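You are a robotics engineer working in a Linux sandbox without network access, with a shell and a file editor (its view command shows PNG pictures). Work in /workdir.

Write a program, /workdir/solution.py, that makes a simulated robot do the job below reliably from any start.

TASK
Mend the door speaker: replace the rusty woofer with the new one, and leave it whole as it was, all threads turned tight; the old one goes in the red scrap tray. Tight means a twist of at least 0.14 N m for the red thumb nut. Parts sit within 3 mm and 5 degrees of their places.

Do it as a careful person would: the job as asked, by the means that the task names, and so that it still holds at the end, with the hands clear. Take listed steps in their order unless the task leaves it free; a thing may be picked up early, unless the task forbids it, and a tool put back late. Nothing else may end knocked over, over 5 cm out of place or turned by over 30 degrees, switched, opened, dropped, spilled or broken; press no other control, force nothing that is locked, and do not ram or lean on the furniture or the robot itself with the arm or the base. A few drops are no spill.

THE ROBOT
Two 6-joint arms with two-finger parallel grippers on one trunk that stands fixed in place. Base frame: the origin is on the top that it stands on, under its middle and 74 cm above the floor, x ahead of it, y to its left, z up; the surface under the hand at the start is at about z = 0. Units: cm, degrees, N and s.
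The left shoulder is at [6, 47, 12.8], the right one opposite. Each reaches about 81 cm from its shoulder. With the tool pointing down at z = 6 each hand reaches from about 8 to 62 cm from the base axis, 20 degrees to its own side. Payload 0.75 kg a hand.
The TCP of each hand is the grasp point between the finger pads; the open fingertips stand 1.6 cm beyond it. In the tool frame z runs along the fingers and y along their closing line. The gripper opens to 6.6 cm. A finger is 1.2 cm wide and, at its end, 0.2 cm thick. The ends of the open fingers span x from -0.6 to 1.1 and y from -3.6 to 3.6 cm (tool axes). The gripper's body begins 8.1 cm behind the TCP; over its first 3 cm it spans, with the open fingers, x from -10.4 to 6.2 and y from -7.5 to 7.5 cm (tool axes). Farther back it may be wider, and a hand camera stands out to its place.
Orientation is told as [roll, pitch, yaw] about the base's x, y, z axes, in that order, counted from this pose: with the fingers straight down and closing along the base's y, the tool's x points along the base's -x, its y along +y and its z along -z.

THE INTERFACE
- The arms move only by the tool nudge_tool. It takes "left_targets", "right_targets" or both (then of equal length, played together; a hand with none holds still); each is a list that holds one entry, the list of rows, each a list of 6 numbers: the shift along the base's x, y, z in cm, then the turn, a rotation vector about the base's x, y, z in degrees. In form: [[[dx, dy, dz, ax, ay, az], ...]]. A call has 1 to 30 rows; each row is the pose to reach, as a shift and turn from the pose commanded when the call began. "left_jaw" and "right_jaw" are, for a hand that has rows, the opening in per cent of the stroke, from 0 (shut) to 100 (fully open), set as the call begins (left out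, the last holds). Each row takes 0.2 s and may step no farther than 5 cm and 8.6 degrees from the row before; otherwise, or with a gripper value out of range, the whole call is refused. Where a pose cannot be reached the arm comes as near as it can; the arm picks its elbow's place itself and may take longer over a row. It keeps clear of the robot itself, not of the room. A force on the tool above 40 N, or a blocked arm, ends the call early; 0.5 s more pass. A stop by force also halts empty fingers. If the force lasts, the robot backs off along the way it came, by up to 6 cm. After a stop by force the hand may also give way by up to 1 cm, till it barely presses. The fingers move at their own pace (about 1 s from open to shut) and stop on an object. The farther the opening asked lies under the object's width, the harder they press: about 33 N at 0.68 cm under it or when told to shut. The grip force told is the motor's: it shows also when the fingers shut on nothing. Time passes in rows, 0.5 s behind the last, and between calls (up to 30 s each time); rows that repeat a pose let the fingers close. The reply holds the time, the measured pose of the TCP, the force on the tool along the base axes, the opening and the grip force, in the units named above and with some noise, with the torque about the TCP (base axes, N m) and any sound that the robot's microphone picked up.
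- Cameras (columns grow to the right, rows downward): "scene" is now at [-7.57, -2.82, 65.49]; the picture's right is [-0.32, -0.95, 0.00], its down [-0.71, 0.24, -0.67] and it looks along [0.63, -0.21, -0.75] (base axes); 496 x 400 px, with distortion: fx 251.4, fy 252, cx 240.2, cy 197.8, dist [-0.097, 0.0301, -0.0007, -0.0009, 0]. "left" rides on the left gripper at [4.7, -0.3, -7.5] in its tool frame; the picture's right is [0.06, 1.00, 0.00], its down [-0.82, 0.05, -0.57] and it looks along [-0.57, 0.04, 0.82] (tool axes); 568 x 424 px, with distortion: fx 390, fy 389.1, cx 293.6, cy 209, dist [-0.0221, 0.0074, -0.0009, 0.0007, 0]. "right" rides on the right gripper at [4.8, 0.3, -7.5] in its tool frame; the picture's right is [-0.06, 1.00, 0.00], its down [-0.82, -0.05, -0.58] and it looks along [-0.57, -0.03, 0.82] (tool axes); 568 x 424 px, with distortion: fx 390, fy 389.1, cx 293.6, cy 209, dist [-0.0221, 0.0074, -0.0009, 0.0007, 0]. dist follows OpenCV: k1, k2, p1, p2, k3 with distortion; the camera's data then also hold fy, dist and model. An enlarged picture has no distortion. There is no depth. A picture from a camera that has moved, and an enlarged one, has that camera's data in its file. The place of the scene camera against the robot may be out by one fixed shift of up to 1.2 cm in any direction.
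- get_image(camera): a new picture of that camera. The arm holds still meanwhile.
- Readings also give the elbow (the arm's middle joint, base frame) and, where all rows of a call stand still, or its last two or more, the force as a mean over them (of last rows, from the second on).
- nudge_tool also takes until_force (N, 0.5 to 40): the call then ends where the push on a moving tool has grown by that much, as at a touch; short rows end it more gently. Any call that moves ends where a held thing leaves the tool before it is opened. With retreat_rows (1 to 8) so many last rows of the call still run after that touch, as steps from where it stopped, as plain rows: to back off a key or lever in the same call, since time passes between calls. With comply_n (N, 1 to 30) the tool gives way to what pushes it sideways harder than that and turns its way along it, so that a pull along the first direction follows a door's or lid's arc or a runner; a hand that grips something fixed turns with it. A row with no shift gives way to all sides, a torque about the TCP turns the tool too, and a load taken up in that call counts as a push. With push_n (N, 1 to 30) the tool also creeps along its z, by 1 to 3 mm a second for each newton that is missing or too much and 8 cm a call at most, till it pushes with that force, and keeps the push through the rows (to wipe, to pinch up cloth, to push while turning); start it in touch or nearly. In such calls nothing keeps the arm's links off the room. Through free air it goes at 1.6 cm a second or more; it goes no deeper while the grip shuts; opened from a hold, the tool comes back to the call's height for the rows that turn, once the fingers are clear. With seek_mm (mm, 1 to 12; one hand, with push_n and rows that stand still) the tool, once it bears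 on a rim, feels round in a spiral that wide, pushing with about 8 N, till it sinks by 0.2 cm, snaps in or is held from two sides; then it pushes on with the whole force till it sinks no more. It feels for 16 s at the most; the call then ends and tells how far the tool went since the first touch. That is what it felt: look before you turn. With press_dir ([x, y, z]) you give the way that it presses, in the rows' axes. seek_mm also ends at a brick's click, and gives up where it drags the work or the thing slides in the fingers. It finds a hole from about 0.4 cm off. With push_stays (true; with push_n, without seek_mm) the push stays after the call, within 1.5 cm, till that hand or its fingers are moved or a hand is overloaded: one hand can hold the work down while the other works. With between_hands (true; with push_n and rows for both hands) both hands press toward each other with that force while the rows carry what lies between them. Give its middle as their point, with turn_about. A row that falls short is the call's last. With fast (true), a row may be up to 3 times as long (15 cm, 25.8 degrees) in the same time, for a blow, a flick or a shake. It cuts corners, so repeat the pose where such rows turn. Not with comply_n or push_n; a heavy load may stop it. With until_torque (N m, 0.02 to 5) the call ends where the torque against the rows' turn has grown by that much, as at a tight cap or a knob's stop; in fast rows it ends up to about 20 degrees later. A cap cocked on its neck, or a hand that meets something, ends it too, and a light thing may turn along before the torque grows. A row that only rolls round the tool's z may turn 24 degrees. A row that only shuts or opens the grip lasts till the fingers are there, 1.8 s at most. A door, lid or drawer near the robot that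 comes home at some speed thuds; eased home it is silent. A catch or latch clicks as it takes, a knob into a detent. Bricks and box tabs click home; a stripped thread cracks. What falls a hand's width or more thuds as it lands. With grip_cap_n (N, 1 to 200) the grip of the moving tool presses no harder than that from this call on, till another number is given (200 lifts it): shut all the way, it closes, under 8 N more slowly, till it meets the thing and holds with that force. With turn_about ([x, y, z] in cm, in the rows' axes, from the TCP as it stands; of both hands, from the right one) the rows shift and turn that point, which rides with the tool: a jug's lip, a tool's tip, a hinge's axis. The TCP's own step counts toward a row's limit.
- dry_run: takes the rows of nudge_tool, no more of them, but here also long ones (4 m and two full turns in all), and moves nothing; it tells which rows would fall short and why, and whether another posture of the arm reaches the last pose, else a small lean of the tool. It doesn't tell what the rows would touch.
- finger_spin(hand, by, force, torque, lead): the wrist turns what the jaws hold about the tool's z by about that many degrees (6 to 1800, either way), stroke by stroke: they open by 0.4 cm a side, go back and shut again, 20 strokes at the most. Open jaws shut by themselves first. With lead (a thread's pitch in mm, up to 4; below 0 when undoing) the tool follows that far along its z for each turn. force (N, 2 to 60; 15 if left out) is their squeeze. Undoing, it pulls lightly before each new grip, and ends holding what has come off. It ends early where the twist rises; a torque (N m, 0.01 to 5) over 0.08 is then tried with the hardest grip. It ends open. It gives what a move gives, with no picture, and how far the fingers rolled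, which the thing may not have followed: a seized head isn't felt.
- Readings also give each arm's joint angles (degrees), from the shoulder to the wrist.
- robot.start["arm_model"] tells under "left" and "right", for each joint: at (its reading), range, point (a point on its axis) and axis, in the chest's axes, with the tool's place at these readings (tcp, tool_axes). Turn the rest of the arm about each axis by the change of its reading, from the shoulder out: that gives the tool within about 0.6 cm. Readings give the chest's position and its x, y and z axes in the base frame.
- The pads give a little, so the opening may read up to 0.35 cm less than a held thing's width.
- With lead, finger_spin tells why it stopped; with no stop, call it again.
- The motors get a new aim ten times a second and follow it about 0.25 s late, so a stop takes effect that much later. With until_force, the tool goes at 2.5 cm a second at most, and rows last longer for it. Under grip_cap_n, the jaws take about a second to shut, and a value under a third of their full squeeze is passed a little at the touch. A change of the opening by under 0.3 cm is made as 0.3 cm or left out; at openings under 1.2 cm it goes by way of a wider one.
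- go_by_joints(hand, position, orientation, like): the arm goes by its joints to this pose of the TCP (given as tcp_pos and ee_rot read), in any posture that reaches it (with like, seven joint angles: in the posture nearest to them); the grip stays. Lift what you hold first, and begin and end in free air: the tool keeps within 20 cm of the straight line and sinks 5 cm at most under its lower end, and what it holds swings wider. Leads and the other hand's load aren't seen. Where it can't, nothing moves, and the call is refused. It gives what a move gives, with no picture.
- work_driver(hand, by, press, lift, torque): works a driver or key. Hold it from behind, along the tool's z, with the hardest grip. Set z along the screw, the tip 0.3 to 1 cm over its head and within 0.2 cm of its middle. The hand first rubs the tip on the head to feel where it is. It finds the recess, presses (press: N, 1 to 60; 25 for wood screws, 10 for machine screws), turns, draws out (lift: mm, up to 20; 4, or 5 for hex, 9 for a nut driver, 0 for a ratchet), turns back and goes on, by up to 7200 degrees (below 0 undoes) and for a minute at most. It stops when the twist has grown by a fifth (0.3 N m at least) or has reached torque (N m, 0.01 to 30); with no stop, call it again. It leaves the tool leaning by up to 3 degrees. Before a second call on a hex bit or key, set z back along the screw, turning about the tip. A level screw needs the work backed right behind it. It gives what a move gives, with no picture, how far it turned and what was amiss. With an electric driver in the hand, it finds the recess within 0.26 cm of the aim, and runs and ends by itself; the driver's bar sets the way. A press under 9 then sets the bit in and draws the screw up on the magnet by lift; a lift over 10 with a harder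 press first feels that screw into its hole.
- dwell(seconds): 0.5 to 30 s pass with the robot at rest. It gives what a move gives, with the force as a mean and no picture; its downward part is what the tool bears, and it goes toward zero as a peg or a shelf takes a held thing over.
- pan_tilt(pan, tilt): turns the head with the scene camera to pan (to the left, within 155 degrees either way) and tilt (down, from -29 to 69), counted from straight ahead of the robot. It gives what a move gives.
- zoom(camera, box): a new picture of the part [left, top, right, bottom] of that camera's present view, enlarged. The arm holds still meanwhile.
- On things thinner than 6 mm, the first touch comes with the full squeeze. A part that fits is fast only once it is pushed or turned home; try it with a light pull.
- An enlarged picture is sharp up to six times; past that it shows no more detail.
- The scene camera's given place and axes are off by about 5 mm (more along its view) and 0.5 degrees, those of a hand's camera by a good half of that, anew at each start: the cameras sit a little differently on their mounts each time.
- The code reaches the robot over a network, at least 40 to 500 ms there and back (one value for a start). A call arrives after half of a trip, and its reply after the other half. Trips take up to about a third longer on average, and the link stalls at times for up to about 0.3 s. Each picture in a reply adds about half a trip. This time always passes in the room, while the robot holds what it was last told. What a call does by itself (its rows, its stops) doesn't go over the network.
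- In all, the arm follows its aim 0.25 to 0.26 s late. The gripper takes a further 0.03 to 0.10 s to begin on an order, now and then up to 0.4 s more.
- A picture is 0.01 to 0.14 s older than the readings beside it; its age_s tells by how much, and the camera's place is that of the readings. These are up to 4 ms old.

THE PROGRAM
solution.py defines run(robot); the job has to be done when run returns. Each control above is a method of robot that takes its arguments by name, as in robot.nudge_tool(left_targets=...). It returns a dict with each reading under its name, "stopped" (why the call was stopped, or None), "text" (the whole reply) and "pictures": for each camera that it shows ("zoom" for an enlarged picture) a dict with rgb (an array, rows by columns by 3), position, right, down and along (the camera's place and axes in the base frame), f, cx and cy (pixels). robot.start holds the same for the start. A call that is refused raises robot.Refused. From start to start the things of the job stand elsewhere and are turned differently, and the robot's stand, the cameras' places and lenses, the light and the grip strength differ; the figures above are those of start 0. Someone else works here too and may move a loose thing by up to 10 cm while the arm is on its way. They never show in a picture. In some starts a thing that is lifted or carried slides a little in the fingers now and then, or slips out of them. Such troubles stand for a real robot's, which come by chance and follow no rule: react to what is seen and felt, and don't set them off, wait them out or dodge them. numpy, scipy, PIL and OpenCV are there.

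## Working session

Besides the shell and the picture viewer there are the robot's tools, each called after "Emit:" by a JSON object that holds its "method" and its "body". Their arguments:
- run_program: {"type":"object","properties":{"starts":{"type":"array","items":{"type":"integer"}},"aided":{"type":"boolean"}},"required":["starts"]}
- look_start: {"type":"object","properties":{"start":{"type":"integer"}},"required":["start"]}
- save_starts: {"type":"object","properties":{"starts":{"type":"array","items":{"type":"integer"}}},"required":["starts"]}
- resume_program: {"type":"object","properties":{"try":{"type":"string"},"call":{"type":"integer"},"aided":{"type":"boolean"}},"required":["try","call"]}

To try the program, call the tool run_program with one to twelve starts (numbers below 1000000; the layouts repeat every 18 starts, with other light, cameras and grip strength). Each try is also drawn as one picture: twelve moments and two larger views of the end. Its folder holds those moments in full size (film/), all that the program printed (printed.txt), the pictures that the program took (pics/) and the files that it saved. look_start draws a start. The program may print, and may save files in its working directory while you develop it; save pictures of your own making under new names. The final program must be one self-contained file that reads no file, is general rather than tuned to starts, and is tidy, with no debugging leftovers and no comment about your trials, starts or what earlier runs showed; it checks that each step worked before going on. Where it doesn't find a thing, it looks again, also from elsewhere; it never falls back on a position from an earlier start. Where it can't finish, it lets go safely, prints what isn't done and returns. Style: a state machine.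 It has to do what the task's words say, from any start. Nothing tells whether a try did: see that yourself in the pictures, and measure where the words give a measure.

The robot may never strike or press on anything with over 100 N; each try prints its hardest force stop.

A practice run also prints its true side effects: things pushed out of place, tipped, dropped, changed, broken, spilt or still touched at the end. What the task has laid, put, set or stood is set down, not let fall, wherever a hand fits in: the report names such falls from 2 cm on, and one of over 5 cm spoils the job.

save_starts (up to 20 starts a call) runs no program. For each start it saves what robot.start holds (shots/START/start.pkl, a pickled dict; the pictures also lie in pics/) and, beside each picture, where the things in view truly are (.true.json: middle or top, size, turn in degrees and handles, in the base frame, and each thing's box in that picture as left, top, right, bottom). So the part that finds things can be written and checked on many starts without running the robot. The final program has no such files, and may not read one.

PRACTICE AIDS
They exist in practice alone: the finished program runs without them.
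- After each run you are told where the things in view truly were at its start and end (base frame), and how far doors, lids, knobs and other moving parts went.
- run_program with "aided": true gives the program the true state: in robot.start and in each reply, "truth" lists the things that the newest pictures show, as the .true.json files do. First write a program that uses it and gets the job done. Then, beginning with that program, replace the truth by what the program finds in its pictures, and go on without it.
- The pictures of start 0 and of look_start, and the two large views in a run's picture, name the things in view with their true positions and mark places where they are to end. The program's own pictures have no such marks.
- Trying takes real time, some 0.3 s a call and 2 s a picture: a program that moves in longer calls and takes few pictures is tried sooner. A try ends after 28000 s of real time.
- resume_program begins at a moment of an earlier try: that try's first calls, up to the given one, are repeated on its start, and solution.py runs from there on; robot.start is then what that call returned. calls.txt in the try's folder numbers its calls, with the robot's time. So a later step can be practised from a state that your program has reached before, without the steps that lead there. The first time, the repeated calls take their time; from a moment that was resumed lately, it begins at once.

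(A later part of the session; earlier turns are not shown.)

```bash
cd /workdir; cat src/d_arm.py src/e_belief.py
```

```text
# ---------------------------------------------------------------- arms

class Trouble(Exception):
    """A step cannot be done."""


class Arm:
    """One arm: its readings, its joint model with the estimated offsets, and its moves.

    Goals are true poses of the tool. A joint sags under gravity and starts to move only when its
    command has crossed its friction band, so the command is tracked and led by that much.
    """
    JOINTS = [0, 1, 3, 4, 5, 6]
    SAG = np.array([0, 1.7, 0.75, 0.8, 0.8, 0])         # per cm that a degree lowers the TCP
    BAND = np.array([0.13, 0.08, 0.4, 0.11, 0.2, 0.18])
    BACK = -40                                          # the shoulder's angle that keeps the elbow off the wall
    STRETCHED = 24                                      # the elbow's angle under which straight moves fail
    BENT = np.array([-360, -360, 50, -360, -360, -360])  # keeps the search on the elbow's right side
    DRAG = np.array([0, 1.3, 0, 0, 0, 0])               # more band, likewise per cm

    def __init__(self, robot, side):
        self.robot, self.side = robot, side
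        self.hand = side + ' hand'
        model = robot.start['arm_model'][side]
        self.zero, self.limits, self.points, self.axes = (
            np.array(model[key])[self.JOINTS] for key in ('at', 'range', 'point', 'axis'))
        self.limits[1:3, 0] = self.BACK, self.STRETCHED
        self.tip = frame(model['tcp'], Rotation.from_matrix(np.transpose(model['tool_axes'])).as_matrix())
        self.chest = frame(robot.start['chest position'], np.transpose(robot.start['chest axes']))
        self.shoulder = put(self.chest, self.points[1])
        self.offsets, self.play, self.travel, self.read = np.zeros(6), np.eye(4), 0.0, None
        self.heard = ''
        self.note(robot.start)
        self.rebase()

    def chain(self, q):
        """The tool's pose at these joint angles, and what a degree of each joint does to it."""
        T, screws = self.chest, []
        for point, axis, angle in zip(self.points, self.axes, q - self.zero):
            screws.append((put(T, point), T[:3, :3] @ axis))
            R = turn(axis * angle)
            T = T @ frame(point - R @ point, R)
        T = T @ self.tip
        points, axes = np.transpose(screws, (1, 0, 2))
        return T, np.vstack([np.radians(np.cross(axes, T[:3, 3] - points)).T, axes.T])

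    def note(self, reply):
        """Takes the readings; the pose is finer than the joint angles, so these are fitted to it."""
        side = self.side
        R = Rotation.from_euler('xyz', reply[side + '_ee_rot'], degrees=True).as_matrix()
        self.q = np.array(reply[side + '_joint angles'])[self.JOINTS]
        self.elbow = np.array(reply[side + '_elbow'])
        self.width = reply[side + '_grip_width']
        self.squeeze = reply[side + '_finger_force']
        self.force = np.array(reply[side + '_wrist_force'])
        self.torque = np.dot(reply[side + '_wrist_torque'], R[:, 2])
        read = frame(reply[side + '_tcp_pos'], R) @ DOWN
        T, J = self.chain(self.q)
        self.q += solve(J.T @ J + 1e-4 * np.eye(6), J.T @ gap(read, T))
        if self.read is not None:
            moved = gap(read, self.read)
            self.travel += norm(moved[:3]) + norm(moved[3:]) / 4
        self.read = read

    def slack(self, q):
        """Each joint's sag and half the width of its friction band."""
        lever, heavy = -self.chain(q)[1][2], self.squeeze > 10 and 5 < self.width < 6
        return lever * (self.SAG + 0.45 * heavy), self.BAND + self.DRAG * np.abs(lever)

    def relaxed(self):
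        """The command that leaves every joint in the middle of its friction band."""
        return self.chain(self.q - self.slack(self.q)[0])[0]

    def rebase(self):
        """Starts the track of the command afresh, where the robot has set it by itself."""
        self.command, self.vague, self.heading = self.relaxed(), np.ones(6), np.zeros(6)

    def tool(self):
        return self.chain(self.q + self.offsets)[0] @ self.play

    def solve_for(self, goal, q):
        """The joint angles nearest to q that give this pose, or None."""
        for _ in range(40):
            T, J = self.chain(q)
            miss = gap(goal, T)
            if norm(miss) < 1e-3:
                return q
            step = solve(J.T @ J + 1e-4 * np.eye(6), J.T @ miss)
            q = q + step / max(1, np.abs(step).max() / 25)
        return None

    def joints_for(self, goal, margin=2):
        """The joint readings that put the tool at the goal, or None if it is out of reach."""
        q = self.solve_for(goal @ inv(self.play), np.maximum(self.q + self.offsets, self.BENT))
        if q is None:
            return None
        q = (q - self.offsets + 180) % 360 - 180
        return q if ((q > self.limits[:, 0] + margin) & (q < self.limits[:, 1] - margin)).all() else None

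    def change_for(self, goal):
        q = self.joints_for(goal)
        if q is None:
            raise Trouble(f'the {self.side} arm cannot reach {goal[:3, 3].round(1)}')
        return q - self.q

    def follow(self, poses, jaw=None, **options):
        """Commands these poses one after the other; False if a stop that was asked for ends them."""
        options[self.side + '_targets'] = [[gap(T, self.command).tolist() for T in poses]]
        if jaw is not None:
            options[self.side + '_jaw'] = float(np.clip(jaw / 0.066, 0, 100))
        reply = self.robot.nudge_tool(**options)
        self.note(reply)
        self.command, stopped = poses[-1], reply['stopped']
        self.heard += reply.get('heard') or ''
        if stopped or 'push_n' in options:
            self.rebase()
        if stopped and not any(key.startswith('until') for key in options):
            raise Trouble(stopped)
        if norm(gap(self.command, self.read)[:3]) > 6:
            self.rebase()
            raise Trouble(f'the {self.side} arm does not follow')
        return not stopped

    def drive(self, change, speed=12.0, rest=1, **options):
        """Changes the joints by so much, with the TCP on a straight line."""
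        first, goal = self.q, self.q + change
        start = self.chain(first)[0][:3, 3]
        way = self.chain(goal)[0][:3, 3] - start
        swing = max(norm(self.chain(q)[1][3:] @ change) for q in (first, goal))
        n = int(np.ceil(max(7.5 * norm(way) / speed, swing / 4.2, np.abs(change).max() / 5, 1)))
        sag, band = self.slack(first)
        lead = self.solve_for(self.command, first) - first + sag
        bias, lead = (lead - self.heading * band).clip(-0.4, 0.4), lead.clip(-band, band)
        passed, heading, poses = first, np.zeros(6), []
        for t in np.arange(1, n + 1) / n:
            t = t * t * (3 - 2 * t)
            between = first + t * change
            q = self.solve_for(frame(start + t * way, self.chain(between)[0][:3, :3]), between)
            q = between if q is None else q
            moved, (sag, band) = np.abs(q - passed) > 0.03, self.slack(q)
            heading, passed = np.where(moved, np.sign(q - passed), heading), np.where(moved, q, passed)
            lead = np.where(heading, heading * band + bias * (heading == self.heading), lead)
            poses.append(self.chain(q + lead - sag)[0])
        poses += poses[-1:] * rest
        for i in range(0, len(poses), 30):
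            self.follow(poses[i:i + 30], **options)
        self.heading = np.where(heading, heading, self.heading)
        self.vague += 0.04 ** 2
        spread, aim = self.vague + 0.25 ** 2, goal + lead - sag
        gain = (heading * change > 0.4) * self.vague / spread
        error = (self.q + heading * band - sag - aim).clip(-2 * np.sqrt(spread), 2 * np.sqrt(spread))
        self.command, self.vague = self.chain(aim + gain * error)[0], self.vague * (1 - gain)

    def move(self, goal, **options):
        self.drive(self.change_for(goal), **options)

    def fold(self, goal):
        """Goes to an upright pose by the joints, the only way out of a stretched elbow."""
        like = np.insert(self.q + self.change_for(goal), 2, 0).tolist()
        self.note(self.robot.go_by_joints(hand=self.side, position=goal[:3, 3].tolist(), orientation=[0, 0, 0], like=like))
        self.rebase()

    def sink(self, depth):
        """Lowers the tool by the shoulder alone, so that it does not stray sideways."""
        self.drive(np.eye(6)[1] * -depth / self.chain(self.q)[1][2, 1], speed=1.5)

    def swung(self, goal, height):
        """The pose so high over the goal from which the tool sinks onto it."""
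        q = self.q + self.change_for(goal) + self.offsets
        return self.chain(q + np.eye(6)[1] * height / self.chain(q)[1][2, 1])[0] @ self.play

    def settle(self, goal, within=0.05, tries=8):
        """Creeps onto the goal. Shoulder and elbow stick most, so small errors are left to the wrist."""
        weights = np.array([20, 20, 6, 1, 1, 1])
        for _ in range(tries):
            miss = gap(goal, self.tool())
            if norm(miss[:3] * weights[:3]) < 20 * within and norm(miss[3:]) < 0.8:
                return
            J, free = self.chain(self.q + self.offsets)[1], np.ones(6)
            change = solve(J, miss)
            for joint, least in ((1, 0.45), (2, 0.22)):
                if abs(change[joint]) < least:
                    free[joint] = 0
                    change = np.linalg.lstsq(J * free * weights[:, None], miss * weights, rcond=None)[0]
            self.drive(0.9 * change, speed=5)

    def roll(self, angle, rise=0.0, **options):
        """Turns the last joint alone, clockwise for a positive angle, while the tool rises by so much."""
        n, start, self.heading = int(np.ceil(abs(angle) / 23.6)), self.relaxed(), np.zeros(6)
        poses = [raised(start @ flat(0, 0, 0, t * angle), t * rise) for t in np.r_[np.linspace(0, 1, n + 1), 1]]
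        return self.follow(poses, **options)

    def relax(self):
        self.heading = np.zeros(6)
        self.follow([self.relaxed()])

    def press(self, force, rows, **options):
        self.follow([self.command] * rows, push_n=force, press_dir=[0, 0, -1], **options)

    def ease(self):
        """Takes the push off again after a press."""
        self.press(1, 8)

    def jaws(self, opening, **options):
        self.follow([self.command] * 2, jaw=opening, **options)
        return self.width


# ---------------------------------------------------------------- where things are

FIRM = np.zeros(6)
LEVEL = np.eye(3)
TILTS = [turn((*tilt, 0)) for tilt in (*disc(9, n=6), *disc(19, n=12), *disc(30, n=14))]


def lying(shift, spin):
    """Doubt about a thing that stands on something level."""
    return np.array([shift, shift, 0.02, 0.05, 0.05, spin])


def best_of(scored, count):
    return sorted(scored, key=lambda pair: -pair[0])[:count]


class Belief:
    """Cameras, hands and things as a tree of frames, with the joint covariance of their errors."""
    PLAY = np.array([0.06, 0.06, 0.06, 0.15, 0.15, 0.15])
    ENOUGH = 0.55            # share of a thing's edge points that must lie on edges

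    def __init__(self, robot, arms):
        self.robot, self.arms = robot, arms
        self.joints = {side + ' joints': arm for side, arm in arms.items()}
        names = ['scene', *arms, *self.joints, *(arm.hand for arm in arms.values()), *SHAPES]
        self.slot = {name: slice(6 * i, 6 * i + 6) for i, name in enumerate(names)}
        self.cov = np.zeros((6 * len(names),) * 2)
        self.parent, self.rest = {}, {}
        told = {name: View(name, picture).told for name, picture in robot.start['pictures'].items()}
        self.place('scene', None, told['scene'], (0.7, 0.7, 0.9, 0.5, 0.5, 0.5))
        for side, arm in arms.items():
            self.place(side + ' joints', None, np.eye(4), (1.2, 1.2, 1.2, 3.5, 3.5, 4.5))
            self.place(arm.hand, side + ' joints', np.eye(4), self.PLAY)
            self.place(side, arm.hand, inv(arm.read) @ told[side], (0.2, 0.2, 0.45, 0.3, 0.3, 0.3))

    # The filter

    def place(self, name, parent, pose, doubt):
        """Starts a frame afresh at a pose in its parent."""
        self.parent[name], self.rest[name] = parent, pose
        self.cov[self.slot[name]] = self.cov[:, self.slot[name]] = 0
        self.loosen(name, doubt)

    def hand_over(self, name, parent, doubt):
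        """Lets a thing ride on another frame from now on."""
        self.place(name, parent, inv(self.pose(parent)) @ self.pose(name), doubt)

    def loosen(self, name, doubt):
        self.cov[self.slot[name], self.slot[name]] += np.diag(np.square(doubt))

    def pose(self, name):
        if name is None:
            return np.eye(4)
        if name in self.joints:
            return self.joints[name].chain(self.joints[name].q + self.joints[name].offsets)[0]
        return self.pose(self.parent[name]) @ self.rest[name]

    def where(self, name):
        return self.pose(name)[:3, 3]

    def sway(self, name):
        """How each error in the filter moves a frame, as a twist about the base."""
        H = np.zeros((6, len(self.cov)))
        while name is not None:
            T = self.pose(name)
            if name in self.joints:
                arm = self.joints[name]
                H[:, self.slot[name]] = adjoint(frame(T[:3, 3])) @ arm.chain(arm.q + arm.offsets)[1]
            else:
                H[:, self.slot[name]] = adjoint(T)
            name = self.parent[name]
        return H

    def relative(self, name, other):
        return adjoint(inv(self.pose(name))) @ (self.sway(name) - self.sway(other))

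    def absorb(self, H, fit, distance, rough=1):
        """Kalman update with a fit, whose weight is capped by what the shapes are true to."""
        floor = np.diag(np.r_[[0.015 + 0.0012 * distance] * 3, [0.12] * 3] ** 2) * rough ** 2
        gain = self.cov @ H.T @ inv(np.eye(6) + fit.weight @ (H @ self.cov @ H.T + floor))
        change = gain @ fit.pull
        self.cov -= gain @ fit.weight @ H @ self.cov
        self.cov = (self.cov + self.cov.T) / 2
        for name in self.rest:
            if name in self.joints:
                self.joints[name].offsets += change[self.slot[name]]
            else:
                self.rest[name] = self.rest[name] @ twist(change[self.slot[name]])
        for arm in self.arms.values():
            arm.play = self.rest[arm.hand]

    def age(self, arm):
        """What the joint model does not explain of a hand's pose changes as the arm moves."""
        kept, slot = np.exp(-0.03 - arm.travel / 15), self.slot[arm.hand]
        self.rest[arm.hand] = arm.play = twist(kept * gap(arm.play, np.eye(4)))
        self.cov[slot] *= kept
        self.cov[:, slot] *= kept
        self.loosen(arm.hand, self.PLAY * np.sqrt(1 - kept ** 2))
        arm.travel = 0.0

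    # Looking

    def picture(self, camera, point=None, half=None):
        """A picture; with a point, one enlarged to half cm on either side of it."""
        view = View(camera, self.robot.get_image(camera=camera)['pictures'][camera])
        for arm in self.arms.values():
            self.age(arm)
        view.aim = np.eye(4)
        if point is None:
            return view
        spot = put(inv(self.pose(camera)), point)
        extent = view.size / 2 * np.clip(2 * half * view.focal[0] / spot[2] / view.size[0], 1 / 6, 1)
        middle = view.pixel(spot).clip(extent, view.size - extent)
        corners = [int(v) for v in np.r_[middle - extent, middle + extent]]
        near = View(camera, self.robot.zoom(camera=camera, box=corners)['pictures']['zoom'])
        near.aim = inv(view.told) @ near.told
        return near

    def known(self):
        return [name for name in SHAPES if name in self.rest]

    def family(self, name):
        """A thing and those that sit fast on it."""
        return [name] + [n for n in self.known() if self.parent[n] == name]

    def parts(self, view, name, also=()):
        """What is fitted for a thing or a hand, and what may hide it, in the camera."""
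        back, mine, others = inv(self.pose(view.camera) @ view.aim), [], []
        for arm in self.arms.values():
            T = back @ arm.tool()
            shapes, into = (FINGERS, mine) if name == arm.hand else (FINGER_HULLS, others)
            into += [(WRIST_HULL, T)] + [(shapes[k], T @ flat(0, k * arm.width / 2, 0)) for k in BOTH]
            others += [(LINK_HULL, back @ aimed(arm.elbow, end)) for end in (arm.shoulder, put(arm.read, (0, 0, -20)))]
        family = list(dict.fromkeys([*self.family(name), *also])) if name in SHAPES else []
        mine += [(SHAPES[n], back @ self.pose(n)) for n in family]
        return mine, others + [(SHAPES[n], back @ self.pose(n)) for n in self.known() if n not in family]

    def see(self, view, name, slack=None):
        """Fits a thing where it is believed to be and, with slack, also near there. True if it shows."""
        mine, others = self.parts(view, name)
        H = self.relative(name, view.camera)
        cov = H @ self.cov @ H.T
        fit = view.fit(mine, others, cov)
        if slack is not None and fit.share < 0.9:
            wide = view.fit(mine, others, cov + np.diag(np.square(slack)))
            if wide.share >= self.ENOUGH and wide.hits > 1.08 * fit.hits + 3:
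                self.loosen(name, slack)
                fit = wide
        if fit.share >= self.ENOUGH:
            self.absorb(H, fit, norm(mine[0][1][:3, 3]))
        return fit.share >= self.ENOUGH

    def glimpse(self, view, name, slack):
        """A thing's pose in this picture if it may have moved by slack, or None; the belief stays."""
        H = self.relative(name, view.camera)
        fit = view.fit(*self.parts(view, name), H @ self.cov @ H.T + np.diag(np.square(slack)))
        return self.pose(name) @ twist(fit.change) if fit.share >= self.ENOUGH else None

    def align(self, view):
        """Fits all things as one, for a camera whose place is still too vague to tell them apart."""
        mine, others = self.parts(view, 'baffle', self.known())
        H = self.relative('baffle', view.camera)
        fit = max((view.fit(mine, others, H @ self.cov @ H.T) for _ in range(3)), key=lambda fit: fit.hits)
        if fit.share >= self.ENOUGH:
            self.absorb(H, fit, norm(mine[0][1][:3, 3]), rough=5)
        return fit.share >= self.ENOUGH

    def label_upright(self, view):
        """Whether the longer line of print on the new woofer's label is on the side of its +y."""
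        x, y = np.meshgrid(np.linspace(-1.4, 1.4, 57), np.linspace(-0.8, 0.8, 33))
        T = inv(self.pose(view.camera) @ view.aim) @ self.pose('new woofer')
        ink = tone(view.sample(view.soft, view.pixel(put(T, np.stack([x, y, 0 * x + 4.85], -1)))))[..., 1]
        return (np.abs(np.gradient(ink, axis=1)) * (np.abs(x) > 1.0) * y).sum() > 0

    def corners(self, name):
        return put(self.pose(name), CORNERS[name])

    def distance(self, name, points, outline=np.zeros((1, 2))):
        """How far an outline about each of the points stays from a thing, seen from above."""
        return outside((rim(self.corners(name))[:, None] - outline).reshape(-1, 2), points)

    def floor(self, points, name):
        """The height of what a thing would stand on at these points."""
        height = np.zeros(len(points))
        for below, top in (('board', BOARD_TOP), ('tray', TRAY_FLOOR), ('baffle', BAFFLE_TOP)):
            if below == name:
                break
            if below in self.rest:
                height[self.distance(below, points) < 0] = self.pose(below)[2, 3] + top
        return height

    def likely(self, view, name, centre, radius, spacing, yaws, tilt, count):
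        """The likeliest poses of a thing with this tilt on a grid about centre, as (score, pose)."""
        line = np.arange(-radius, radius + 0.01, spacing)
        spots = np.array([(x, y, 0) for x in line for y in line if np.hypot(x, y) <= radius]) + (*centre[:2], 0)
        downhill = tilt[:, 2] * (1, 1, 0)
        floor = self.floor(spots + 0.85 * SIZES[name] * unit(downhill), name)
        spots[:, 2] = floor + 0.85 * SIZES[name] * norm(downhill)
        odds = np.where((floor > 0.5) | downhill.any(), 1, 0.8)
        for other in self.known() if name in SMALL else ():
            if other != name and other in (*SMALL, 'cover') and self.where(other)[2] < 8:
                odds[self.distance(other, spots) < -0.3] = 0
        middle = spots.mean(0)
        shifts = (spots - middle) @ (self.pose(view.camera) @ view.aim)[:3, :3]
        scores, best = np.zeros((len(yaws), len(spots))), []
        for i, yaw in enumerate(yaws):
            self.place(name, None, frame(middle, tilt @ turn((0, 0, yaw))), FIRM)
            scores[i] = view.sweep(self.parts(view, name)[0], shifts, spacing) * odds
        for _ in range(count):
            i, j = np.unravel_index(scores.argmax(), scores.shape)
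            best.append((scores[i, j], frame(spots[j], tilt @ turn((0, 0, yaws[i])))))
            scores[:, norm(spots - spots[j], axis=1) < 3 * spacing] = 0
        return best

    def try_pose(self, view, name, pose, doubt):
        """Fits a thing from this pose on; gives how well it shows, and where."""
        self.place(name, None, pose, doubt)
        H, (mine, others) = self.relative(name, view.camera), self.parts(view, name)
        fit = view.fit(mine, others, H @ self.cov @ H.T)
        shows = fit.hits > 0.3 * len(view.edges(mine, [])[0])
        return fit.hits * fit.share * shows, pose @ twist(fit.change)

    def search(self, view, name, centre, radius, fallen=False):
        """Looks for a thing standing within radius of centre or, if fallen, leaning near it. True if it is found."""
        before = self.parent.get(name), self.rest.get(name), self.cov.copy()
        size = SIZES[name]
        spacing = np.clip(min(size / 7, radius / 8), 0.4, 2.5)
        yaws = np.linspace(-90, 90, int(np.pi * size / spacing), endpoint=False) if size > 2 else np.zeros(1)
        yaws += yaw_of(self.pose(name)) if name in self.rest else -90
        doubt = lying(spacing, 90 / len(yaws) if size > 2 else 0)
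        places = best_of([self.likely(view, name, pose[:3, 3], 1.25 * spacing, spacing / 2.5, yaws, LEVEL, 1)[0]
                          for _, pose in self.likely(view, name, centre, radius, spacing, yaws, LEVEL, 30)], 3)
        if fallen:
            doubt[2:5] = 1, 5, 5
            places += best_of([self.likely(view, name, centre, 4, 0.5, yaws, tilt, 1)[0] for tilt in TILTS], 6)
        score, pose = best_of([self.try_pose(view, name, pose, doubt) for _, pose in places], 1)[0]
        if fallen:
            spins = [self.try_pose(view, name, pose @ flat(0, 0, 0, yaw), doubt / 2) for yaw in range(-90, 90, 10)]
            score, pose = best_of(spins, 1)[0]
        self.place(name, None, pose, doubt)
        if score and self.see(view, name):
            return True
        self.parent[name], self.rest[name], self.cov = before
        if self.rest[name] is None:
            del self.rest[name]
        return False
```

```bash
cd /workdir; cat src/f_job.py
```

```text
# ---------------------------------------------------------------- handling

NUTS = ('right nut', 'left nut')
SEATS = {'cover': flat(0, 0, BAFFLE_TOP),
         'rusty woofer': flat(0, 0, BAFFLE_TOP),
         'new woofer': flat(0, 0, BAFFLE_TOP),
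         'right nut': flat(STUD, 0, BAFFLE_TOP + FLANGE),
         'left nut': flat(-STUD, 0, BAFFLE_TOP + FLANGE)}
NUDGED = lying(0.6, 4)
TAKEN = np.array([0.15, 0.15, 0.12, 1.5, 1.5, 1.5])
SLIPPED = np.array([0.4, 0.4, 0.4, 6, 6, 4])
LIFTED = np.array([0.4, 0.4, 0.3, 1, 2, 2])
PATCHES = np.array([(x, y, 0) for x in (14, 28, 42) for y in range(-42, 29, 14)])
TIGHT = 0.24              # N m, well over the 0.14 asked for, as the reading is rough
WRIST = 165               # the last joint's swing to either side

Grip = namedtuple('Grip', 'height yaw opening width')


def grip_for(name):
    """The TCP's height and turn on a thing, the opening to come with, and the width then held."""
    if name == 'cover':
        return Grip(7.9, 0, 4.0, 1.35)
    return Grip(2.5, 0, 3.2, 2.05) if name in NUTS else Grip(4.4, 90, 6.6, 5.4)


class Lost(Trouble):
    """A thing is not where it was believed to be."""

    def __init__(self, name):
        super().__init__(f'the {name} is not where it was')
        self.name = name


class Handling:
    """Looking at, taking, carrying and setting down the things of the job."""

    def __init__(self, robot):
        self.robot = robot
        self.left, self.right = Arm(robot, 'left'), Arm(robot, 'right')
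        self.world = Belief(robot, {'left': self.left, 'right': self.right})
        self.pose, self.where = self.world.pose, self.world.where
        self.tight, self.missing, self.view = set(), None, None

    def held(self, arm):
        return next((name for name in self.world.known() if self.world.parent[name] == arm.hand), None)

    def latched(self):
        """Whether the cover is fast on the baffle: it pops as it comes off, and snaps as it goes home."""
        return 'pop' not in self.right.heard.rpartition('snap')[2]

    def dropped(self, arm):
        """The thing that has just slipped out of a hand, if any."""
        name = self.held(arm)
        if name and (arm.width < grip_for(name).width - 0.9 or arm.squeeze < 5):
            self.world.hand_over(name, None, SLIPPED)
            return name
        return None

    def check_hold(self, arm):
        name = self.dropped(arm)
        if name:
            raise Lost(name)

    def go(self, arm, goal, **options):
        arm.move(goal, **options)
        self.check_hold(arm)

    def hop(self, arm, goal, **options):
        """Goes over what lies on the way, no higher than needed."""
        world, here, load = self.world, arm.tool(), self.held(arm)
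        way, q, change = goal[:3, 3] - here[:3, 3], arm.q + arm.offsets, arm.change_for(goal)
        if norm(way[:2]) > 1.5 or np.abs(change[3:]).max() > 25:
            steps = np.linspace(0, 1, 31)
            poses = [frame(here[:3, 3] + t * way, arm.chain(q + t * change)[0][:3, :3]) for t in steps]
            body = put(inv(here), world.corners(load)) if load else np.c_[disc(4.5, n=12), np.full(12, FINGERTIP)]
            swept = np.vstack([body @ T[:3, :3].T for T in poses[::5]])
            spots, tops = np.array([T[:3, 3] for T in poses]), np.zeros(len(steps))
            for name in set(world.known()) - {load}:
                near = world.distance(name, spots, rim(swept)) < 1.5
                tops[near] = np.maximum(tops[near], world.corners(name)[:, 2].max())
            needed = np.maximum(tops - swept[:, 2].min() + (1.3 if load else 2.0), spots[:, 2])
            for i in crest(needed):
                if needed[i] > spots[i, 2] + 0.3:
                    self.go(arm, raised(poses[i], needed[i] - spots[i, 2]), **options)
        self.go(arm, goal, **options)

    def retire(self, arm):
        """Takes an arm aside, where it hides nothing and is out of the other's way."""
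        x, y, z = arm.shoulder
        aside = flat(x + 21, y - 5 * np.sign(y), z + 16) @ DOWN
        if arm.q[2] < arm.STRETCHED:
            arm.fold(aside)
        elif norm(gap(aside, arm.tool())[:3]) > 4:
            self.hop(arm, aside)

    def far(self, name):
        """Whether a thing is beyond the right hand's upright reach, and nearer to the left."""
        right, left = (norm((self.where(name) - arm.shoulder)[:2]) for arm in (self.right, self.left))
        return right > max(58, left)

    def vantage(self, arm, point, yaw, height):
        """An upright tool pose, within reach, from which the hand's camera looks at the point."""
        goal = flat(*point, yaw) @ flat(4.75 - 0.6 * (height + 7.5), 0, height) @ DOWN
        outward = unit(point[:2] - arm.shoulder[:2])
        goal[:2, 3] += outward * max(22 - (goal[:2, 3] - arm.shoulder[:2]) @ outward, 0)
        while norm(goal[:2, 3] - arm.shoulder[:2]) > 30 and arm.joints_for(goal, 12) is None:
            goal[:2, 3] += unit(arm.shoulder[:2] - goal[:2, 3])
        return goal

    def close_up(self, name, margin=5):
        return self.world.picture('scene', self.where(name), SIZES[name] + margin)

    def look(self, arm, name, *also):
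        """True if a thing shows to the hand's camera or, as the hand may shade what it holds, to the head's."""
        world, load = self.world, self.held(arm)
        self.view = world.picture(arm.side)
        shows = [world.see(self.view, thing, SLIPPED if thing == load else NUDGED) for thing in (name, *also)]
        return shows[0] or name == load and world.see(self.close_up(name), name)

    def verify(self, arm, name, *also):
        if not self.look(arm, name, *also):
            raise Lost(name)

    def glance(self):
        """Keeps track of the big loose things, which someone else may move."""
        world, view = self.world, self.world.picture('scene')
        for name in ('baffle', 'tray', 'cover', 'new woofer', 'rusty woofer'):
            if world.parent[name] is None and world.glimpse(view, name, NUDGED) is None:
                near = self.close_up(name, 16)
                if world.glimpse(near, name, NUDGED) is None:
                    world.search(near, name, self.where(name), 11)

    def find(self, name, near, radius, fallen=False):
        """Looks for a thing round a point, then patch by patch nearby, from the head and from a hand."""
        world, away = self.world, norm((PATCHES - near)[:, :2], axis=1)
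        patches = [(PATCHES[i], 10) for i in away.argsort() if away[i] < radius + 12]
        for spot, reach in ((near, radius), *patches):
            if world.search(world.picture('scene', spot, reach + SIZES[name]), name, spot, reach, fallen):
                return
            self.clear()
            arm = self.right if spot[1] < 5 else self.left
            self.hop(arm, self.vantage(arm, (*spot[:2], 2), self.bearing(arm, spot), 22), jaw=6.6)
            found = world.search(world.picture(arm.side), name, spot, 10, fallen)
            self.retire(arm)
            if found:
                return
        raise Trouble(f'the {name} is not to be seen')

    def free_spot(self, name, yaw, near, arms):
        """The pose nearest to a point where a thing stands level and clear of all else, within the arms' reach."""
        world, board = self.world, self.pose('board')
        outline = rim(put(flat(0, 0, 0, yaw), CORNERS[name]))
        spots = np.array([(x, y, 0.0) for x in np.arange(6, board[0, 3] + 6, 0.5) for y in np.arange(-45, 30, 0.5)])
        on_board = world.distance('board', (spots[:, None, :2] + outline).reshape(-1, 2)).reshape(len(spots), -1)
        on_board = on_board.max(1) < -0.4
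        free = on_board | (world.distance('board', spots, outline) > 1.0)
        for other in set(world.known()) - {name, 'board'}:
            free &= world.distance(other, spots, outline) > 1.8
        for foot, radius in ((np.zeros(3), 7), (self.left.shoulder, 12), (self.right.shoulder, 12)):
            free &= outside((disc(radius, *foot[:2])[:, None] - outline).reshape(-1, 2), spots) > 0
        cost = 0.3 * norm(spots[:, :2] - near[:2], axis=1)
        for arm in arms:
            reach = norm(spots[:, :2] - arm.shoulder[:2], axis=1)
            free &= (reach > 24) & (reach < 57)
            cost += (reach - 50).clip(0) ** 2 / 4
        if not free.any():
            raise Trouble(f'there is no room for the {name}')
        best = np.where(free, cost, np.inf).argmin()
        return flat(*spots[best, :2], board[2, 3] + BOARD_TOP * on_board[best], yaw)

    @staticmethod
    def bearing(arm, point):
        """The yaw of an upright hand over a point with its last joint at zero."""
        return np.degrees(np.arctan2(point[1] - arm.shoulder[1], point[0] - arm.shoulder[0]))

    def grip_on(self, arm, name, wrist=0):
        """The tool's pose in a thing's frame, with the last joint near wrist; it leans to reach a far woofer."""
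        grip, pose = grip_for(name), self.pose(name)
        off = self.bearing(arm, pose[:3, 3]) - wrist - yaw_of(pose) - grip.yaw
        ways = [(off if name in NUTS else 180 * round(off / 180), 0)]
        for yaw, lean in ways + [(off, 15), (off, 30)] * ('woofer' in name):
            tool = flat(0, 0, grip.height, grip.yaw + yaw) @ frame(R=turn((0, -lean, 0))) @ DOWN
            if arm.joints_for(pose @ raised(tool, 5), 4) is not None:
                return tool
        raise Trouble(f'the {name} is out of reach')

    def reach_for(self, arm, name, grip, *also):
        """Brings the open fingers round a thing, looking at it on the way down."""
        def above(height):
            return self.pose(name) @ raised(grip, height)

        self.hop(arm, above(5), jaw=grip_for(name).opening)
        for height, lower in ((5, 2.65), (2.65, 0.25)):
            self.verify(arm, self.world.parent[name] or name, *also)
            if norm(gap(above(height), arm.tool())[:2]) > 0.35:
                arm.settle(above(height), 0.2, 3)
            arm.move(above(lower), speed=5)
        arm.settle(above(0), 0.08)

    def pinch(self, arm, name):
        grip = grip_for(name)
        if abs(arm.jaws(0) - grip.width) > 0.4:
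            arm.jaws(grip.opening)
            self.go(arm, raised(arm.tool(), 5))
            raise Lost(self.world.parent[name] or name)

    def grasp(self, arm, name):
        """Shuts the fingers; the thing rides with the hand from then on."""
        self.pinch(arm, name)
        self.world.hand_over(name, arm.hand, TAKEN)

    def take(self, arm, name, lift, *also, wrist=0):
        """Picks a thing up, unless the hand has it already, and looks how it sits in the fingers."""
        if self.held(arm) != name:
            self.reach_for(arm, name, self.grip_on(arm, name, wrist), *also)
            self.grasp(arm, name)
            self.go(arm, raised(arm.tool(), lift), speed=3)
        self.glance()
        self.verify(arm, name, *also)

    def bring(self, arm, pose):
        """The tool's pose that puts what it holds at this pose."""
        return pose @ inv(self.world.rest[self.held(arm)])

    def release(self, arm, pose, parent=None):
        """Opens the fingers on a thing that stands level near this pose, and draws the hand up."""
        name = self.held(arm)
        here = self.pose(name)
        self.world.place(name, None, flat(*here[:2, 3], pose[2, 3], yaw_of(here)), lying(0.3, 2))
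        if parent:
            self.world.hand_over(name, parent, lying(0.2, 1.5))
        arm.relax()
        arm.jaws(min(arm.width + 0.5, 6.6))
        arm.jaws(grip_for(name).opening)
        self.go(arm, raised(arm.tool(), 4.5), speed=6)

    def carry(self, arm, pose):
        """Takes what the hand holds to this pose; a nut that stays on the baffle goes straight, to stay low."""
        goal = self.bring(arm, pose)
        near = self.held(arm) in NUTS and norm(gap(goal, arm.tool())[:2]) < 6
        (self.go if near else self.hop)(arm, goal, speed=8)

    def set_down(self, arm, pose, ground='board', parent=None):
        """Carries what the hand holds to a free spot and stands it there."""
        name = self.held(arm)
        self.carry(arm, raised(pose, 1.8 if name in NUTS else 1.3))
        self.verify(arm, name, ground)
        self.go(arm, self.bring(arm, raised(pose, 0.3)), speed=3)
        self.go(arm, self.bring(arm, raised(pose, -0.2)), speed=2)
        self.release(arm, pose, parent)
        self.verify(arm, name)

    def unload(self, arm):
        """Stands what a hand holds on the nearest free spot, without looking."""
        name = self.held(arm)
        spot = self.free_spot(name, yaw_of(self.pose(name)), self.where(name), (arm,))
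        self.carry(arm, raised(spot, 1.3))
        self.go(arm, self.bring(arm, raised(spot, -0.2)), speed=2)
        self.release(arm, spot)

    def clear(self):
        """Empties both hands and takes them aside."""
        for arm in (self.right, self.left):
            if self.held(arm):
                self.unload(arm)
            self.retire(arm)

    def with_baffle(self, name):
        """A picture of a held thing and the baffle together; the cover hides that from the hand."""
        if name == 'cover':
            self.view = self.close_up('baffle')
            self.world.see(self.view, name)
        return self.view

    def gained(self, name):
        """How far a held thing shows above its seat, even if the baffle has come along with it."""
        if not self.look(self.right, name):
            return 0
        baffle = self.world.glimpse(self.with_baffle(name), 'baffle', LIFTED)
        return 0 if baffle is None else (inv(baffle @ SEATS[name]) @ self.pose(name))[2, 3]

    def put_back(self, name, low):
        """Lowers a thing that has not come off the baffle, and lets go of it."""
        self.right.move(low, speed=2)
        self.release(self.right, self.seat_of(name), 'baffle')
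        raise Trouble(f'the {name} does not come off')

    def seat_of(self, name):
        """Where a thing belongs on the baffle; a nut keeps its turn."""
        seat = self.pose('baffle') @ SEATS[name]
        return seat @ flat(0, 0, 0, yaw_of(inv(seat) @ self.pose(name))) if name in NUTS else seat

    def height(self, name):
        return (inv(self.seat_of(name)) @ self.pose(name))[2, 3]

    def over(self, name, height):
        """The right hand's pose that holds a thing so high over its seat."""
        return self.bring(self.right, raised(self.seat_of(name), height))

    def tap(self, name, tip):
        """Lowers a held thing towards its seat; True if it gets past what stands so high over that."""
        right = self.right
        right.settle(right.swung(self.over(name, tip), 0.35), 0.05, 4)
        right.sink(self.height(name) - tip + 0.45)
        if self.height(name) < tip - 0.05:
            right.sink(self.height(name) - tip + 0.8)
        return self.height(name) < tip - 0.3

    def compare(self, name):
        self.verify(self.right, name)
        view = self.with_baffle(name)
        self.world.loosen('baffle', lying(0.05, 0.3))
        if not self.world.see(view, 'baffle', NUDGED):
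            raise Lost('baffle')

    def lower_onto(self, name, tip, tries=12):
        """Lines a held thing up with its seat; True if it gets past the studs or lip, which stand so high over that."""
        self.carry(self.right, raised(self.seat_of(name), tip + 0.8))
        for _ in range(tries):
            self.go(self.right, self.over(name, tip + 0.5), speed=2)
            self.compare(name)
            if self.tap(name, tip):
                self.compare(name)
                if self.height(name) < tip - 0.3 and tilt_of(inv(self.seat_of(name)) @ self.pose(name)) < 3:
                    return True
        return False

    def centre(self, nut, within):
        """Brings the open fingers round a nut as they are turned; True if they are about there."""
        right = self.right
        goal = flat(*put(self.pose(nut), (0, 0, grip_for(nut).height)), yaw_of(right.tool() @ DOWN)) @ DOWN
        right.settle(goal, within, 6)
        return norm(gap(goal, right.tool())[:3] * (1, 1, 0.4)) < within + 0.1

    def regrip(self, nut, wrist):
        """Takes a nut on its stud anew, with the last joint at this angle."""
        right = self.right
        right.jaws(grip_for(nut).opening)
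        if self.centre(nut, 0.2):
            right.roll(wrist - right.q[5])
            self.world.loosen('baffle', lying(0.05, 0.3))
            self.verify(right, 'baffle')
            if self.centre(nut, 0.1):
                return self.pinch(right, nut)
        raise Trouble(f'the fingers do not get round the {nut}')

    def advance(self, nut, angle):
        height = np.clip(self.height(nut) - angle / 360 * PITCH, 0, THREAD)
        self.world.place(nut, 'baffle', raised(SEATS[nut], height), (0.02, 0.02, 0.1, 0, 0, 0))

    def screw(self, nut, wrist, **options):
        """Turns the gripped nut until the last joint is at this angle; True if the twist stops it sooner."""
        right, before = self.right, self.right.q[5]
        through = right.roll(wrist - before, (before - wrist) / 360 * PITCH, **options)
        self.advance(nut, right.q[5] - before)
        return not through

    def draw_tight(self, nut, friction):
        """Turns the gripped nut on by steps; True once the twist, less the wrist's friction, is high enough."""
        right, twists = self.right, [0, 0]
        right.relax()
        while right.q[5] < WRIST:
            step = 3 if max(twists[-2:]) > 0.08 else 15
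            right.follow([right.command @ flat(0, 0, 0, step)])
            self.advance(nut, step)
            twists.append(right.torque - friction)
            if np.mean(twists[-3:]) > TIGHT:
                return True
        return False


def crest(heights):
    """The indices at which a string, drawn taut over the heights, bends; with both ends."""
    bends = [0]
    while bends[-1] < len(heights) - 1:
        i = bends[-1]
        slopes = (heights[i + 1:] - heights[i]) / np.arange(1, len(heights) - i)
        bends.append(i + 1 + np.flatnonzero(slopes > slopes.max() - 1e-3)[-1])
    return bends
```

```bash
cd /workdir; cat src/g_job.py
```

```text
# ---------------------------------------------------------------- the job

class Job(Handling):
    """The states. Each does one step, checks it and names the next."""

    def survey(self):
        world = self.world
        self.retire(self.left)
        self.retire(self.right)
        self.find('board', np.array([33, -10, 0]), 22)
        world.see(self.close_up('board', 9), 'board')
        world.place('baffle', None, self.pose('board'), FIRM)
        world.place('cover', 'baffle', SEATS['cover'], FIRM)
        for name in ('baffle', 'tray', 'new woofer'):
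            self.find(name, self.where('board'), 38)
        world.see(self.close_up('baffle'), 'baffle', NUDGED)
        world.search(self.close_up('new woofer'), 'new woofer', self.where('new woofer'), 1.3)
        for name in ('rusty woofer', *NUTS):
            world.place(name, 'baffle', SEATS[name], FIRM)
        return 'calibrate'

    def calibrate(self):
        """Learns from the fingers where each hand's camera sits, and from the speaker how each arm is off."""
        world = self.world
        for arm, shift, stops in ((self.right, 0, ((0, 24), (60, 20), (-60, 18))),
                                  (self.left, -8, ((-75, 24), (-30, 18)))):
            for opening in (3.6, 6.6):
                arm.jaws(opening)
                world.see(world.picture(arm.side), arm.hand)
            aligned = False
            for yaw, height in stops:
                self.hop(arm, self.vantage(arm, put(self.pose('baffle'), (shift, 0, 4)), yaw, height))
                view = world.picture(arm.side)
                aligned = aligned or world.align(view)
                for name in ('baffle', 'board', 'new woofer') if aligned else ():
                    world.see(view, name)
            if not aligned:
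                raise Trouble(f'the {arm.side} hand does not see the speaker')
            if arm is self.right:
                self.retire(arm)
        return 'decide'

    def decide(self):
        """Names the next step from what sits where."""
        world, held = self.world, self.held(self.right)
        self.glance()
        on = {name for name in SEATS if world.parent[name] == 'baffle'}
        if 'new woofer' in on:
            for nut in NUTS:
                if nut not in self.tight:
                    return 'tighten' if nut in on else 'start_nut'
            return 'inspect' if 'cover' in on else 'close'
        if held in NUTS:
            return 'park_nut'
        if self.held(self.left) or not held and self.far('new woofer'):
            return 'fetch'
        if 'cover' in on:
            return 'uncover'
        if held == 'cover' or tilt_of(self.pose('cover')) > 2.5 or world.distance('baffle', self.where('cover')) < 8:
            return 'park_cover'
        if on & set(NUTS):
            return 'undo'
        return 'seat' if world.parent['rusty woofer'] == 'tray' else 'scrap'

    def fetch(self):
        """The left hand takes the new woofer round the speaker, keeping low, to where the right one reaches it."""
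        left, name = self.left, 'new woofer'
        self.retire(self.right)
        self.take(left, name, 1.5, 'board')
        yaw = yaw_of(self.pose(name)) - yaw_of(left.tool() @ DOWN)
        spot = self.free_spot(name, yaw, put(self.pose('baffle'), (-15, 0, 0)), (left, self.right))
        self.carry(left, flat(spot[0, 3], max(spot[1, 3], self.where(name)[1]), self.where(name)[2], yaw))
        self.set_down(left, spot)
        if self.world.parent['cover'] != 'baffle':
            self.retire(left)
        return 'decide'

    def ledge(self):
        """The left hand's pose with its shut fingertips on the baffle's left ledge, leaning outwards."""
        return self.pose('baffle') @ frame((-9.9, 0, BAFFLE_TOP + 0.2), turn((0, -30, 0)) @ turn((0, 0, 180))) \
            @ DOWN @ flat(-0.38, 0, -FINGERTIP)

    def uncover(self):
        """The left hand holds the baffle down while the right one pulls the cover off."""
        world, left, right = self.world, self.left, self.right
        self.hop(left, self.ledge() @ flat(0, 0, -14), jaw=6.6)
        left.move(self.ledge() @ flat(0, 0, -4))
        self.verify(left, 'baffle')
        left.move(self.ledge() @ flat(0, 0, -1.5), jaw=0, speed=5, rest=4)
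        left.settle(self.ledge() @ flat(0, 0, -1.2), 0.1)
        self.reach_for(right, 'cover', flat(-1.0, 0, grip_for('cover').height) @ DOWN)
        left.move(raised(self.ledge(), 0.3), speed=3)
        left.press(20, 13, push_stays=True)
        self.grasp(right, 'cover')
        low = right.tool()
        for _ in range(6):
            right.follow([raised(right.command, z) for z in (0.4, 0.8, 1.2, 1.2)])
            self.check_hold(right)
            if right.tool()[2, 3] > low[2, 3] + 1.2:
                break
        left.ease()
        left.move(self.ledge() @ flat(0, 0, -10), speed=8)
        if self.gained('cover') < LIP:
            self.put_back('cover', low)
        world.see(self.view, 'baffle', NUDGED)
        right.heard += 'pop'                # it is seen to be off, even if that went unheard
        self.retire(left)
        return 'park_cover'

    def park_cover(self):
        right, baffle = self.right, self.pose('baffle')
        self.take(right, 'cover', 1.5)
        spot = self.free_spot('cover', yaw_of(baffle), put(baffle, (8, 0, 0)), (right,))
        if right.joints_for(self.bring(right, spot), 5) is None:
            spot = spot @ flat(0, 0, 0, 180)
        self.set_down(right, spot)
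        return 'decide'

    def undo(self):
        """Unscrews a nut stroke by stroke, until it can be lifted off its stud."""
        world, right = self.world, self.right
        nut = next(nut for nut in NUTS if world.parent[nut] == 'baffle')
        self.reach_for(right, nut, self.grip_on(right, nut, 150))
        for stroke in range(14):
            self.regrip(nut, WRIST)
            self.screw(nut, -WRIST)
            if stroke < 7 or stroke % 2 == 0:
                continue
            low, rest = right.tool(), world.rest[nut]
            world.hand_over(nut, right.hand, TAKEN)
            self.go(right, raised(low, 0.6), speed=2)
            if self.gained(nut) > THREAD + 0.25:
                self.go(right, raised(right.tool(), 0.8), speed=2)
                return 'park_nut'
            right.move(low, speed=2)
            world.place(nut, 'baffle', rest, FIRM)
        raise Trouble(f'the {nut} does not come off')

    def park_nut(self):
        """Stands the nut in a corner of the baffle that neither woofer is carried over."""
        nut = self.held(self.right)
        spot = put(self.pose('baffle'), (*SEATS[nut][0, 3] * np.array([1, -0.69]), BAFFLE_TOP))
        self.set_down(self.right, flat(*spot, yaw_of(self.pose(nut)) - 15), 'baffle')
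        return 'decide'

    def scrap(self):
        right, name = self.right, 'rusty woofer'
        seated = self.world.parent[name] == 'baffle'
        self.take(right, name, 2.2)
        if seated and self.gained(name) < 1.2:
            self.put_back(name, raised(right.tool(), -2.2))
        middle = flat(0, 0, TRAY_FLOOR, yaw_of(inv(self.pose('tray')) @ self.pose(name)))
        self.carry(right, raised(self.pose('tray') @ middle, 3.6))
        self.verify(right, 'tray', name)
        self.set_down(right, self.pose('tray') @ middle, 'tray', 'tray')
        return 'decide'

    def seat(self):
        """Puts the new woofer over the studs, with its label the way up that the leaflet shows."""
        world, right, name = self.world, self.right, 'new woofer'
        self.take(right, name, 1.2, 'board')
        if tilt_of(DOWN @ world.rest[name]) > 12:
            self.unload(right)
            return 'decide'
        if not world.label_upright(self.view):
            world.place(name, right.hand, world.rest[name] @ flat(0, 0, 0, 180), TAKEN)
        if not self.lower_onto(name, STUD_TOP - BAFFLE_TOP):
            raise Trouble('the new woofer does not go over the studs')
        self.go(right, self.over(name, 0.2), speed=1.5)
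        right.sink(self.height(name) + 0.25)
        self.compare(name)
        if self.height(name) > 0.25:
            raise Trouble('the new woofer does not go down on the baffle')
        self.release(right, self.seat_of(name), 'baffle')
        self.verify(right, 'baffle')
        return 'decide'

    def start_nut(self):
        """Sets a nut on its stud and gives it the first turn."""
        nut = next(nut for nut in NUTS if nut not in self.tight)
        self.take(self.right, nut, 2.0, 'baffle', wrist=-150)
        if not self.lower_onto(nut, STUD_TOP - BAFFLE_TOP - FLANGE):
            raise Trouble(f'the {nut} does not go onto its stud')
        self.world.place(nut, 'baffle', raised(SEATS[nut], THREAD), FIRM)
        self.screw(nut, WRIST, until_torque=0.2)
        return 'tighten'

    def tighten(self):
        """Runs a nut down stroke by stroke until it bears, and draws it tight."""
        right, nut = self.right, next(nut for nut in NUTS if nut not in self.tight)
        if norm(gap(self.pose(nut), right.tool())[:3]) > 3.5:
            self.reach_for(right, nut, self.grip_on(right, nut, -150))
        running, bearing = [], False
        for _ in range(12):
            self.regrip(nut, -WRIST)
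            if not bearing and self.height(nut) > 0.11:
                bearing = self.screw(nut, WRIST, until_torque=0.2)
                running.append(right.torque)
            elif self.draw_tight(nut, np.clip(np.median(running + [0.07]), 0.02, 0.12)):
                break
        else:
            raise Trouble(f'the {nut} does not get tight')
        right.relax()
        right.jaws(grip_for(nut).opening)
        self.go(right, raised(right.tool(), 3), speed=6)
        self.tight.add(nut)
        return 'decide'

    def close(self):
        """Sets the cover over the lip and presses it until it is heard to snap home."""
        right, name = self.right, 'cover'
        self.take(right, name, 1.5)
        for _ in range(4):
            self.lower_onto(name, LIP, 3)
            right.press(30, 12)
            right.ease()
            if self.latched():
                self.release(right, self.seat_of(name), 'baffle')
                return 'decide'
        self.release(right, self.seat_of(name))
        raise Trouble('the cover does not snap home')

    def inspect(self):
        """With both hands clear, sees the speaker with its cover on, and the tray with the rusty woofer in it."""
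        self.clear()
        for name in ('baffle', 'tray'):
            if not self.world.see(self.close_up(name), name, NUDGED):
                self.find(name, self.where(name), 11)
        return 'done'

    def draw_back(self):
        """Lets go of what is fast or has slipped, and lifts the hands off what they touch."""
        if self.latched() and 'cover' in self.world.rest:
            self.world.place('cover', 'baffle', SEATS['cover'], FIRM)
            self.missing = 'baffle' if self.missing == 'cover' else self.missing
        for arm in (self.right, self.left):
            self.missing = self.dropped(arm) or self.missing
            if self.held(arm):
                self.go(arm, raised(arm.tool(), 1.0), speed=3)
            elif arm.tool()[2, 3] < 20:
                arm.relax()
                arm.jaws(arm.width + 1.2)
                arm.move(raised(arm.tool(), 4), speed=5)

    def recover(self):
        """After a setback: draws back, and finds what has gone missing."""
        self.draw_back()
        for arm in (self.right, self.left):
            if self.missing and self.missing == self.held(arm):
                self.world.loosen(self.missing, 2 * SLIPPED)
                if self.look(arm, self.missing):
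                    self.missing = None
                else:
                    self.unload(arm)
            if not self.held(arm):
                self.retire(arm)
        if self.missing:
            self.find(self.missing, self.where(self.missing), 12, fallen=self.missing in SEATS)
        self.missing = None
        return 'decide'

    def give_up(self):
        """Stands down what the hands hold, takes them clear and tells what is left to do."""
        for step in (self.draw_back, self.clear) * 2:
            with suppress(Trouble, self.robot.Refused):
                step()
        parent = self.world.parent
        mended = parent.get('new woofer') == 'baffle'
        steps = {'rusty woofer in the tray': parent.get('rusty woofer') == 'tray',
                 'new woofer on the baffle': mended,
                 **{f'{nut} tight': nut in self.tight for nut in NUTS},
                 'cover back on': mended and self.latched()}
        print('Not done:', ', '.join(step for step, done in steps.items() if not done) or 'the last check')

    def work(self, state='survey'):
        setbacks = Counter()
        while state != 'done':
            try:
                state = getattr(self, state)()
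            except (Trouble, self.robot.Refused) as trouble:
                print(f'Setback in {state}: {trouble}')
                setbacks[state] += 1
                if setbacks[state] > 4:
                    return self.give_up()
                self.missing = getattr(trouble, 'name', self.missing)
                state = 'survey' if state in ('survey', 'calibrate') else 'recover'
        return print('The speaker is mended.')


def run(robot):
    Job(robot).work()
```

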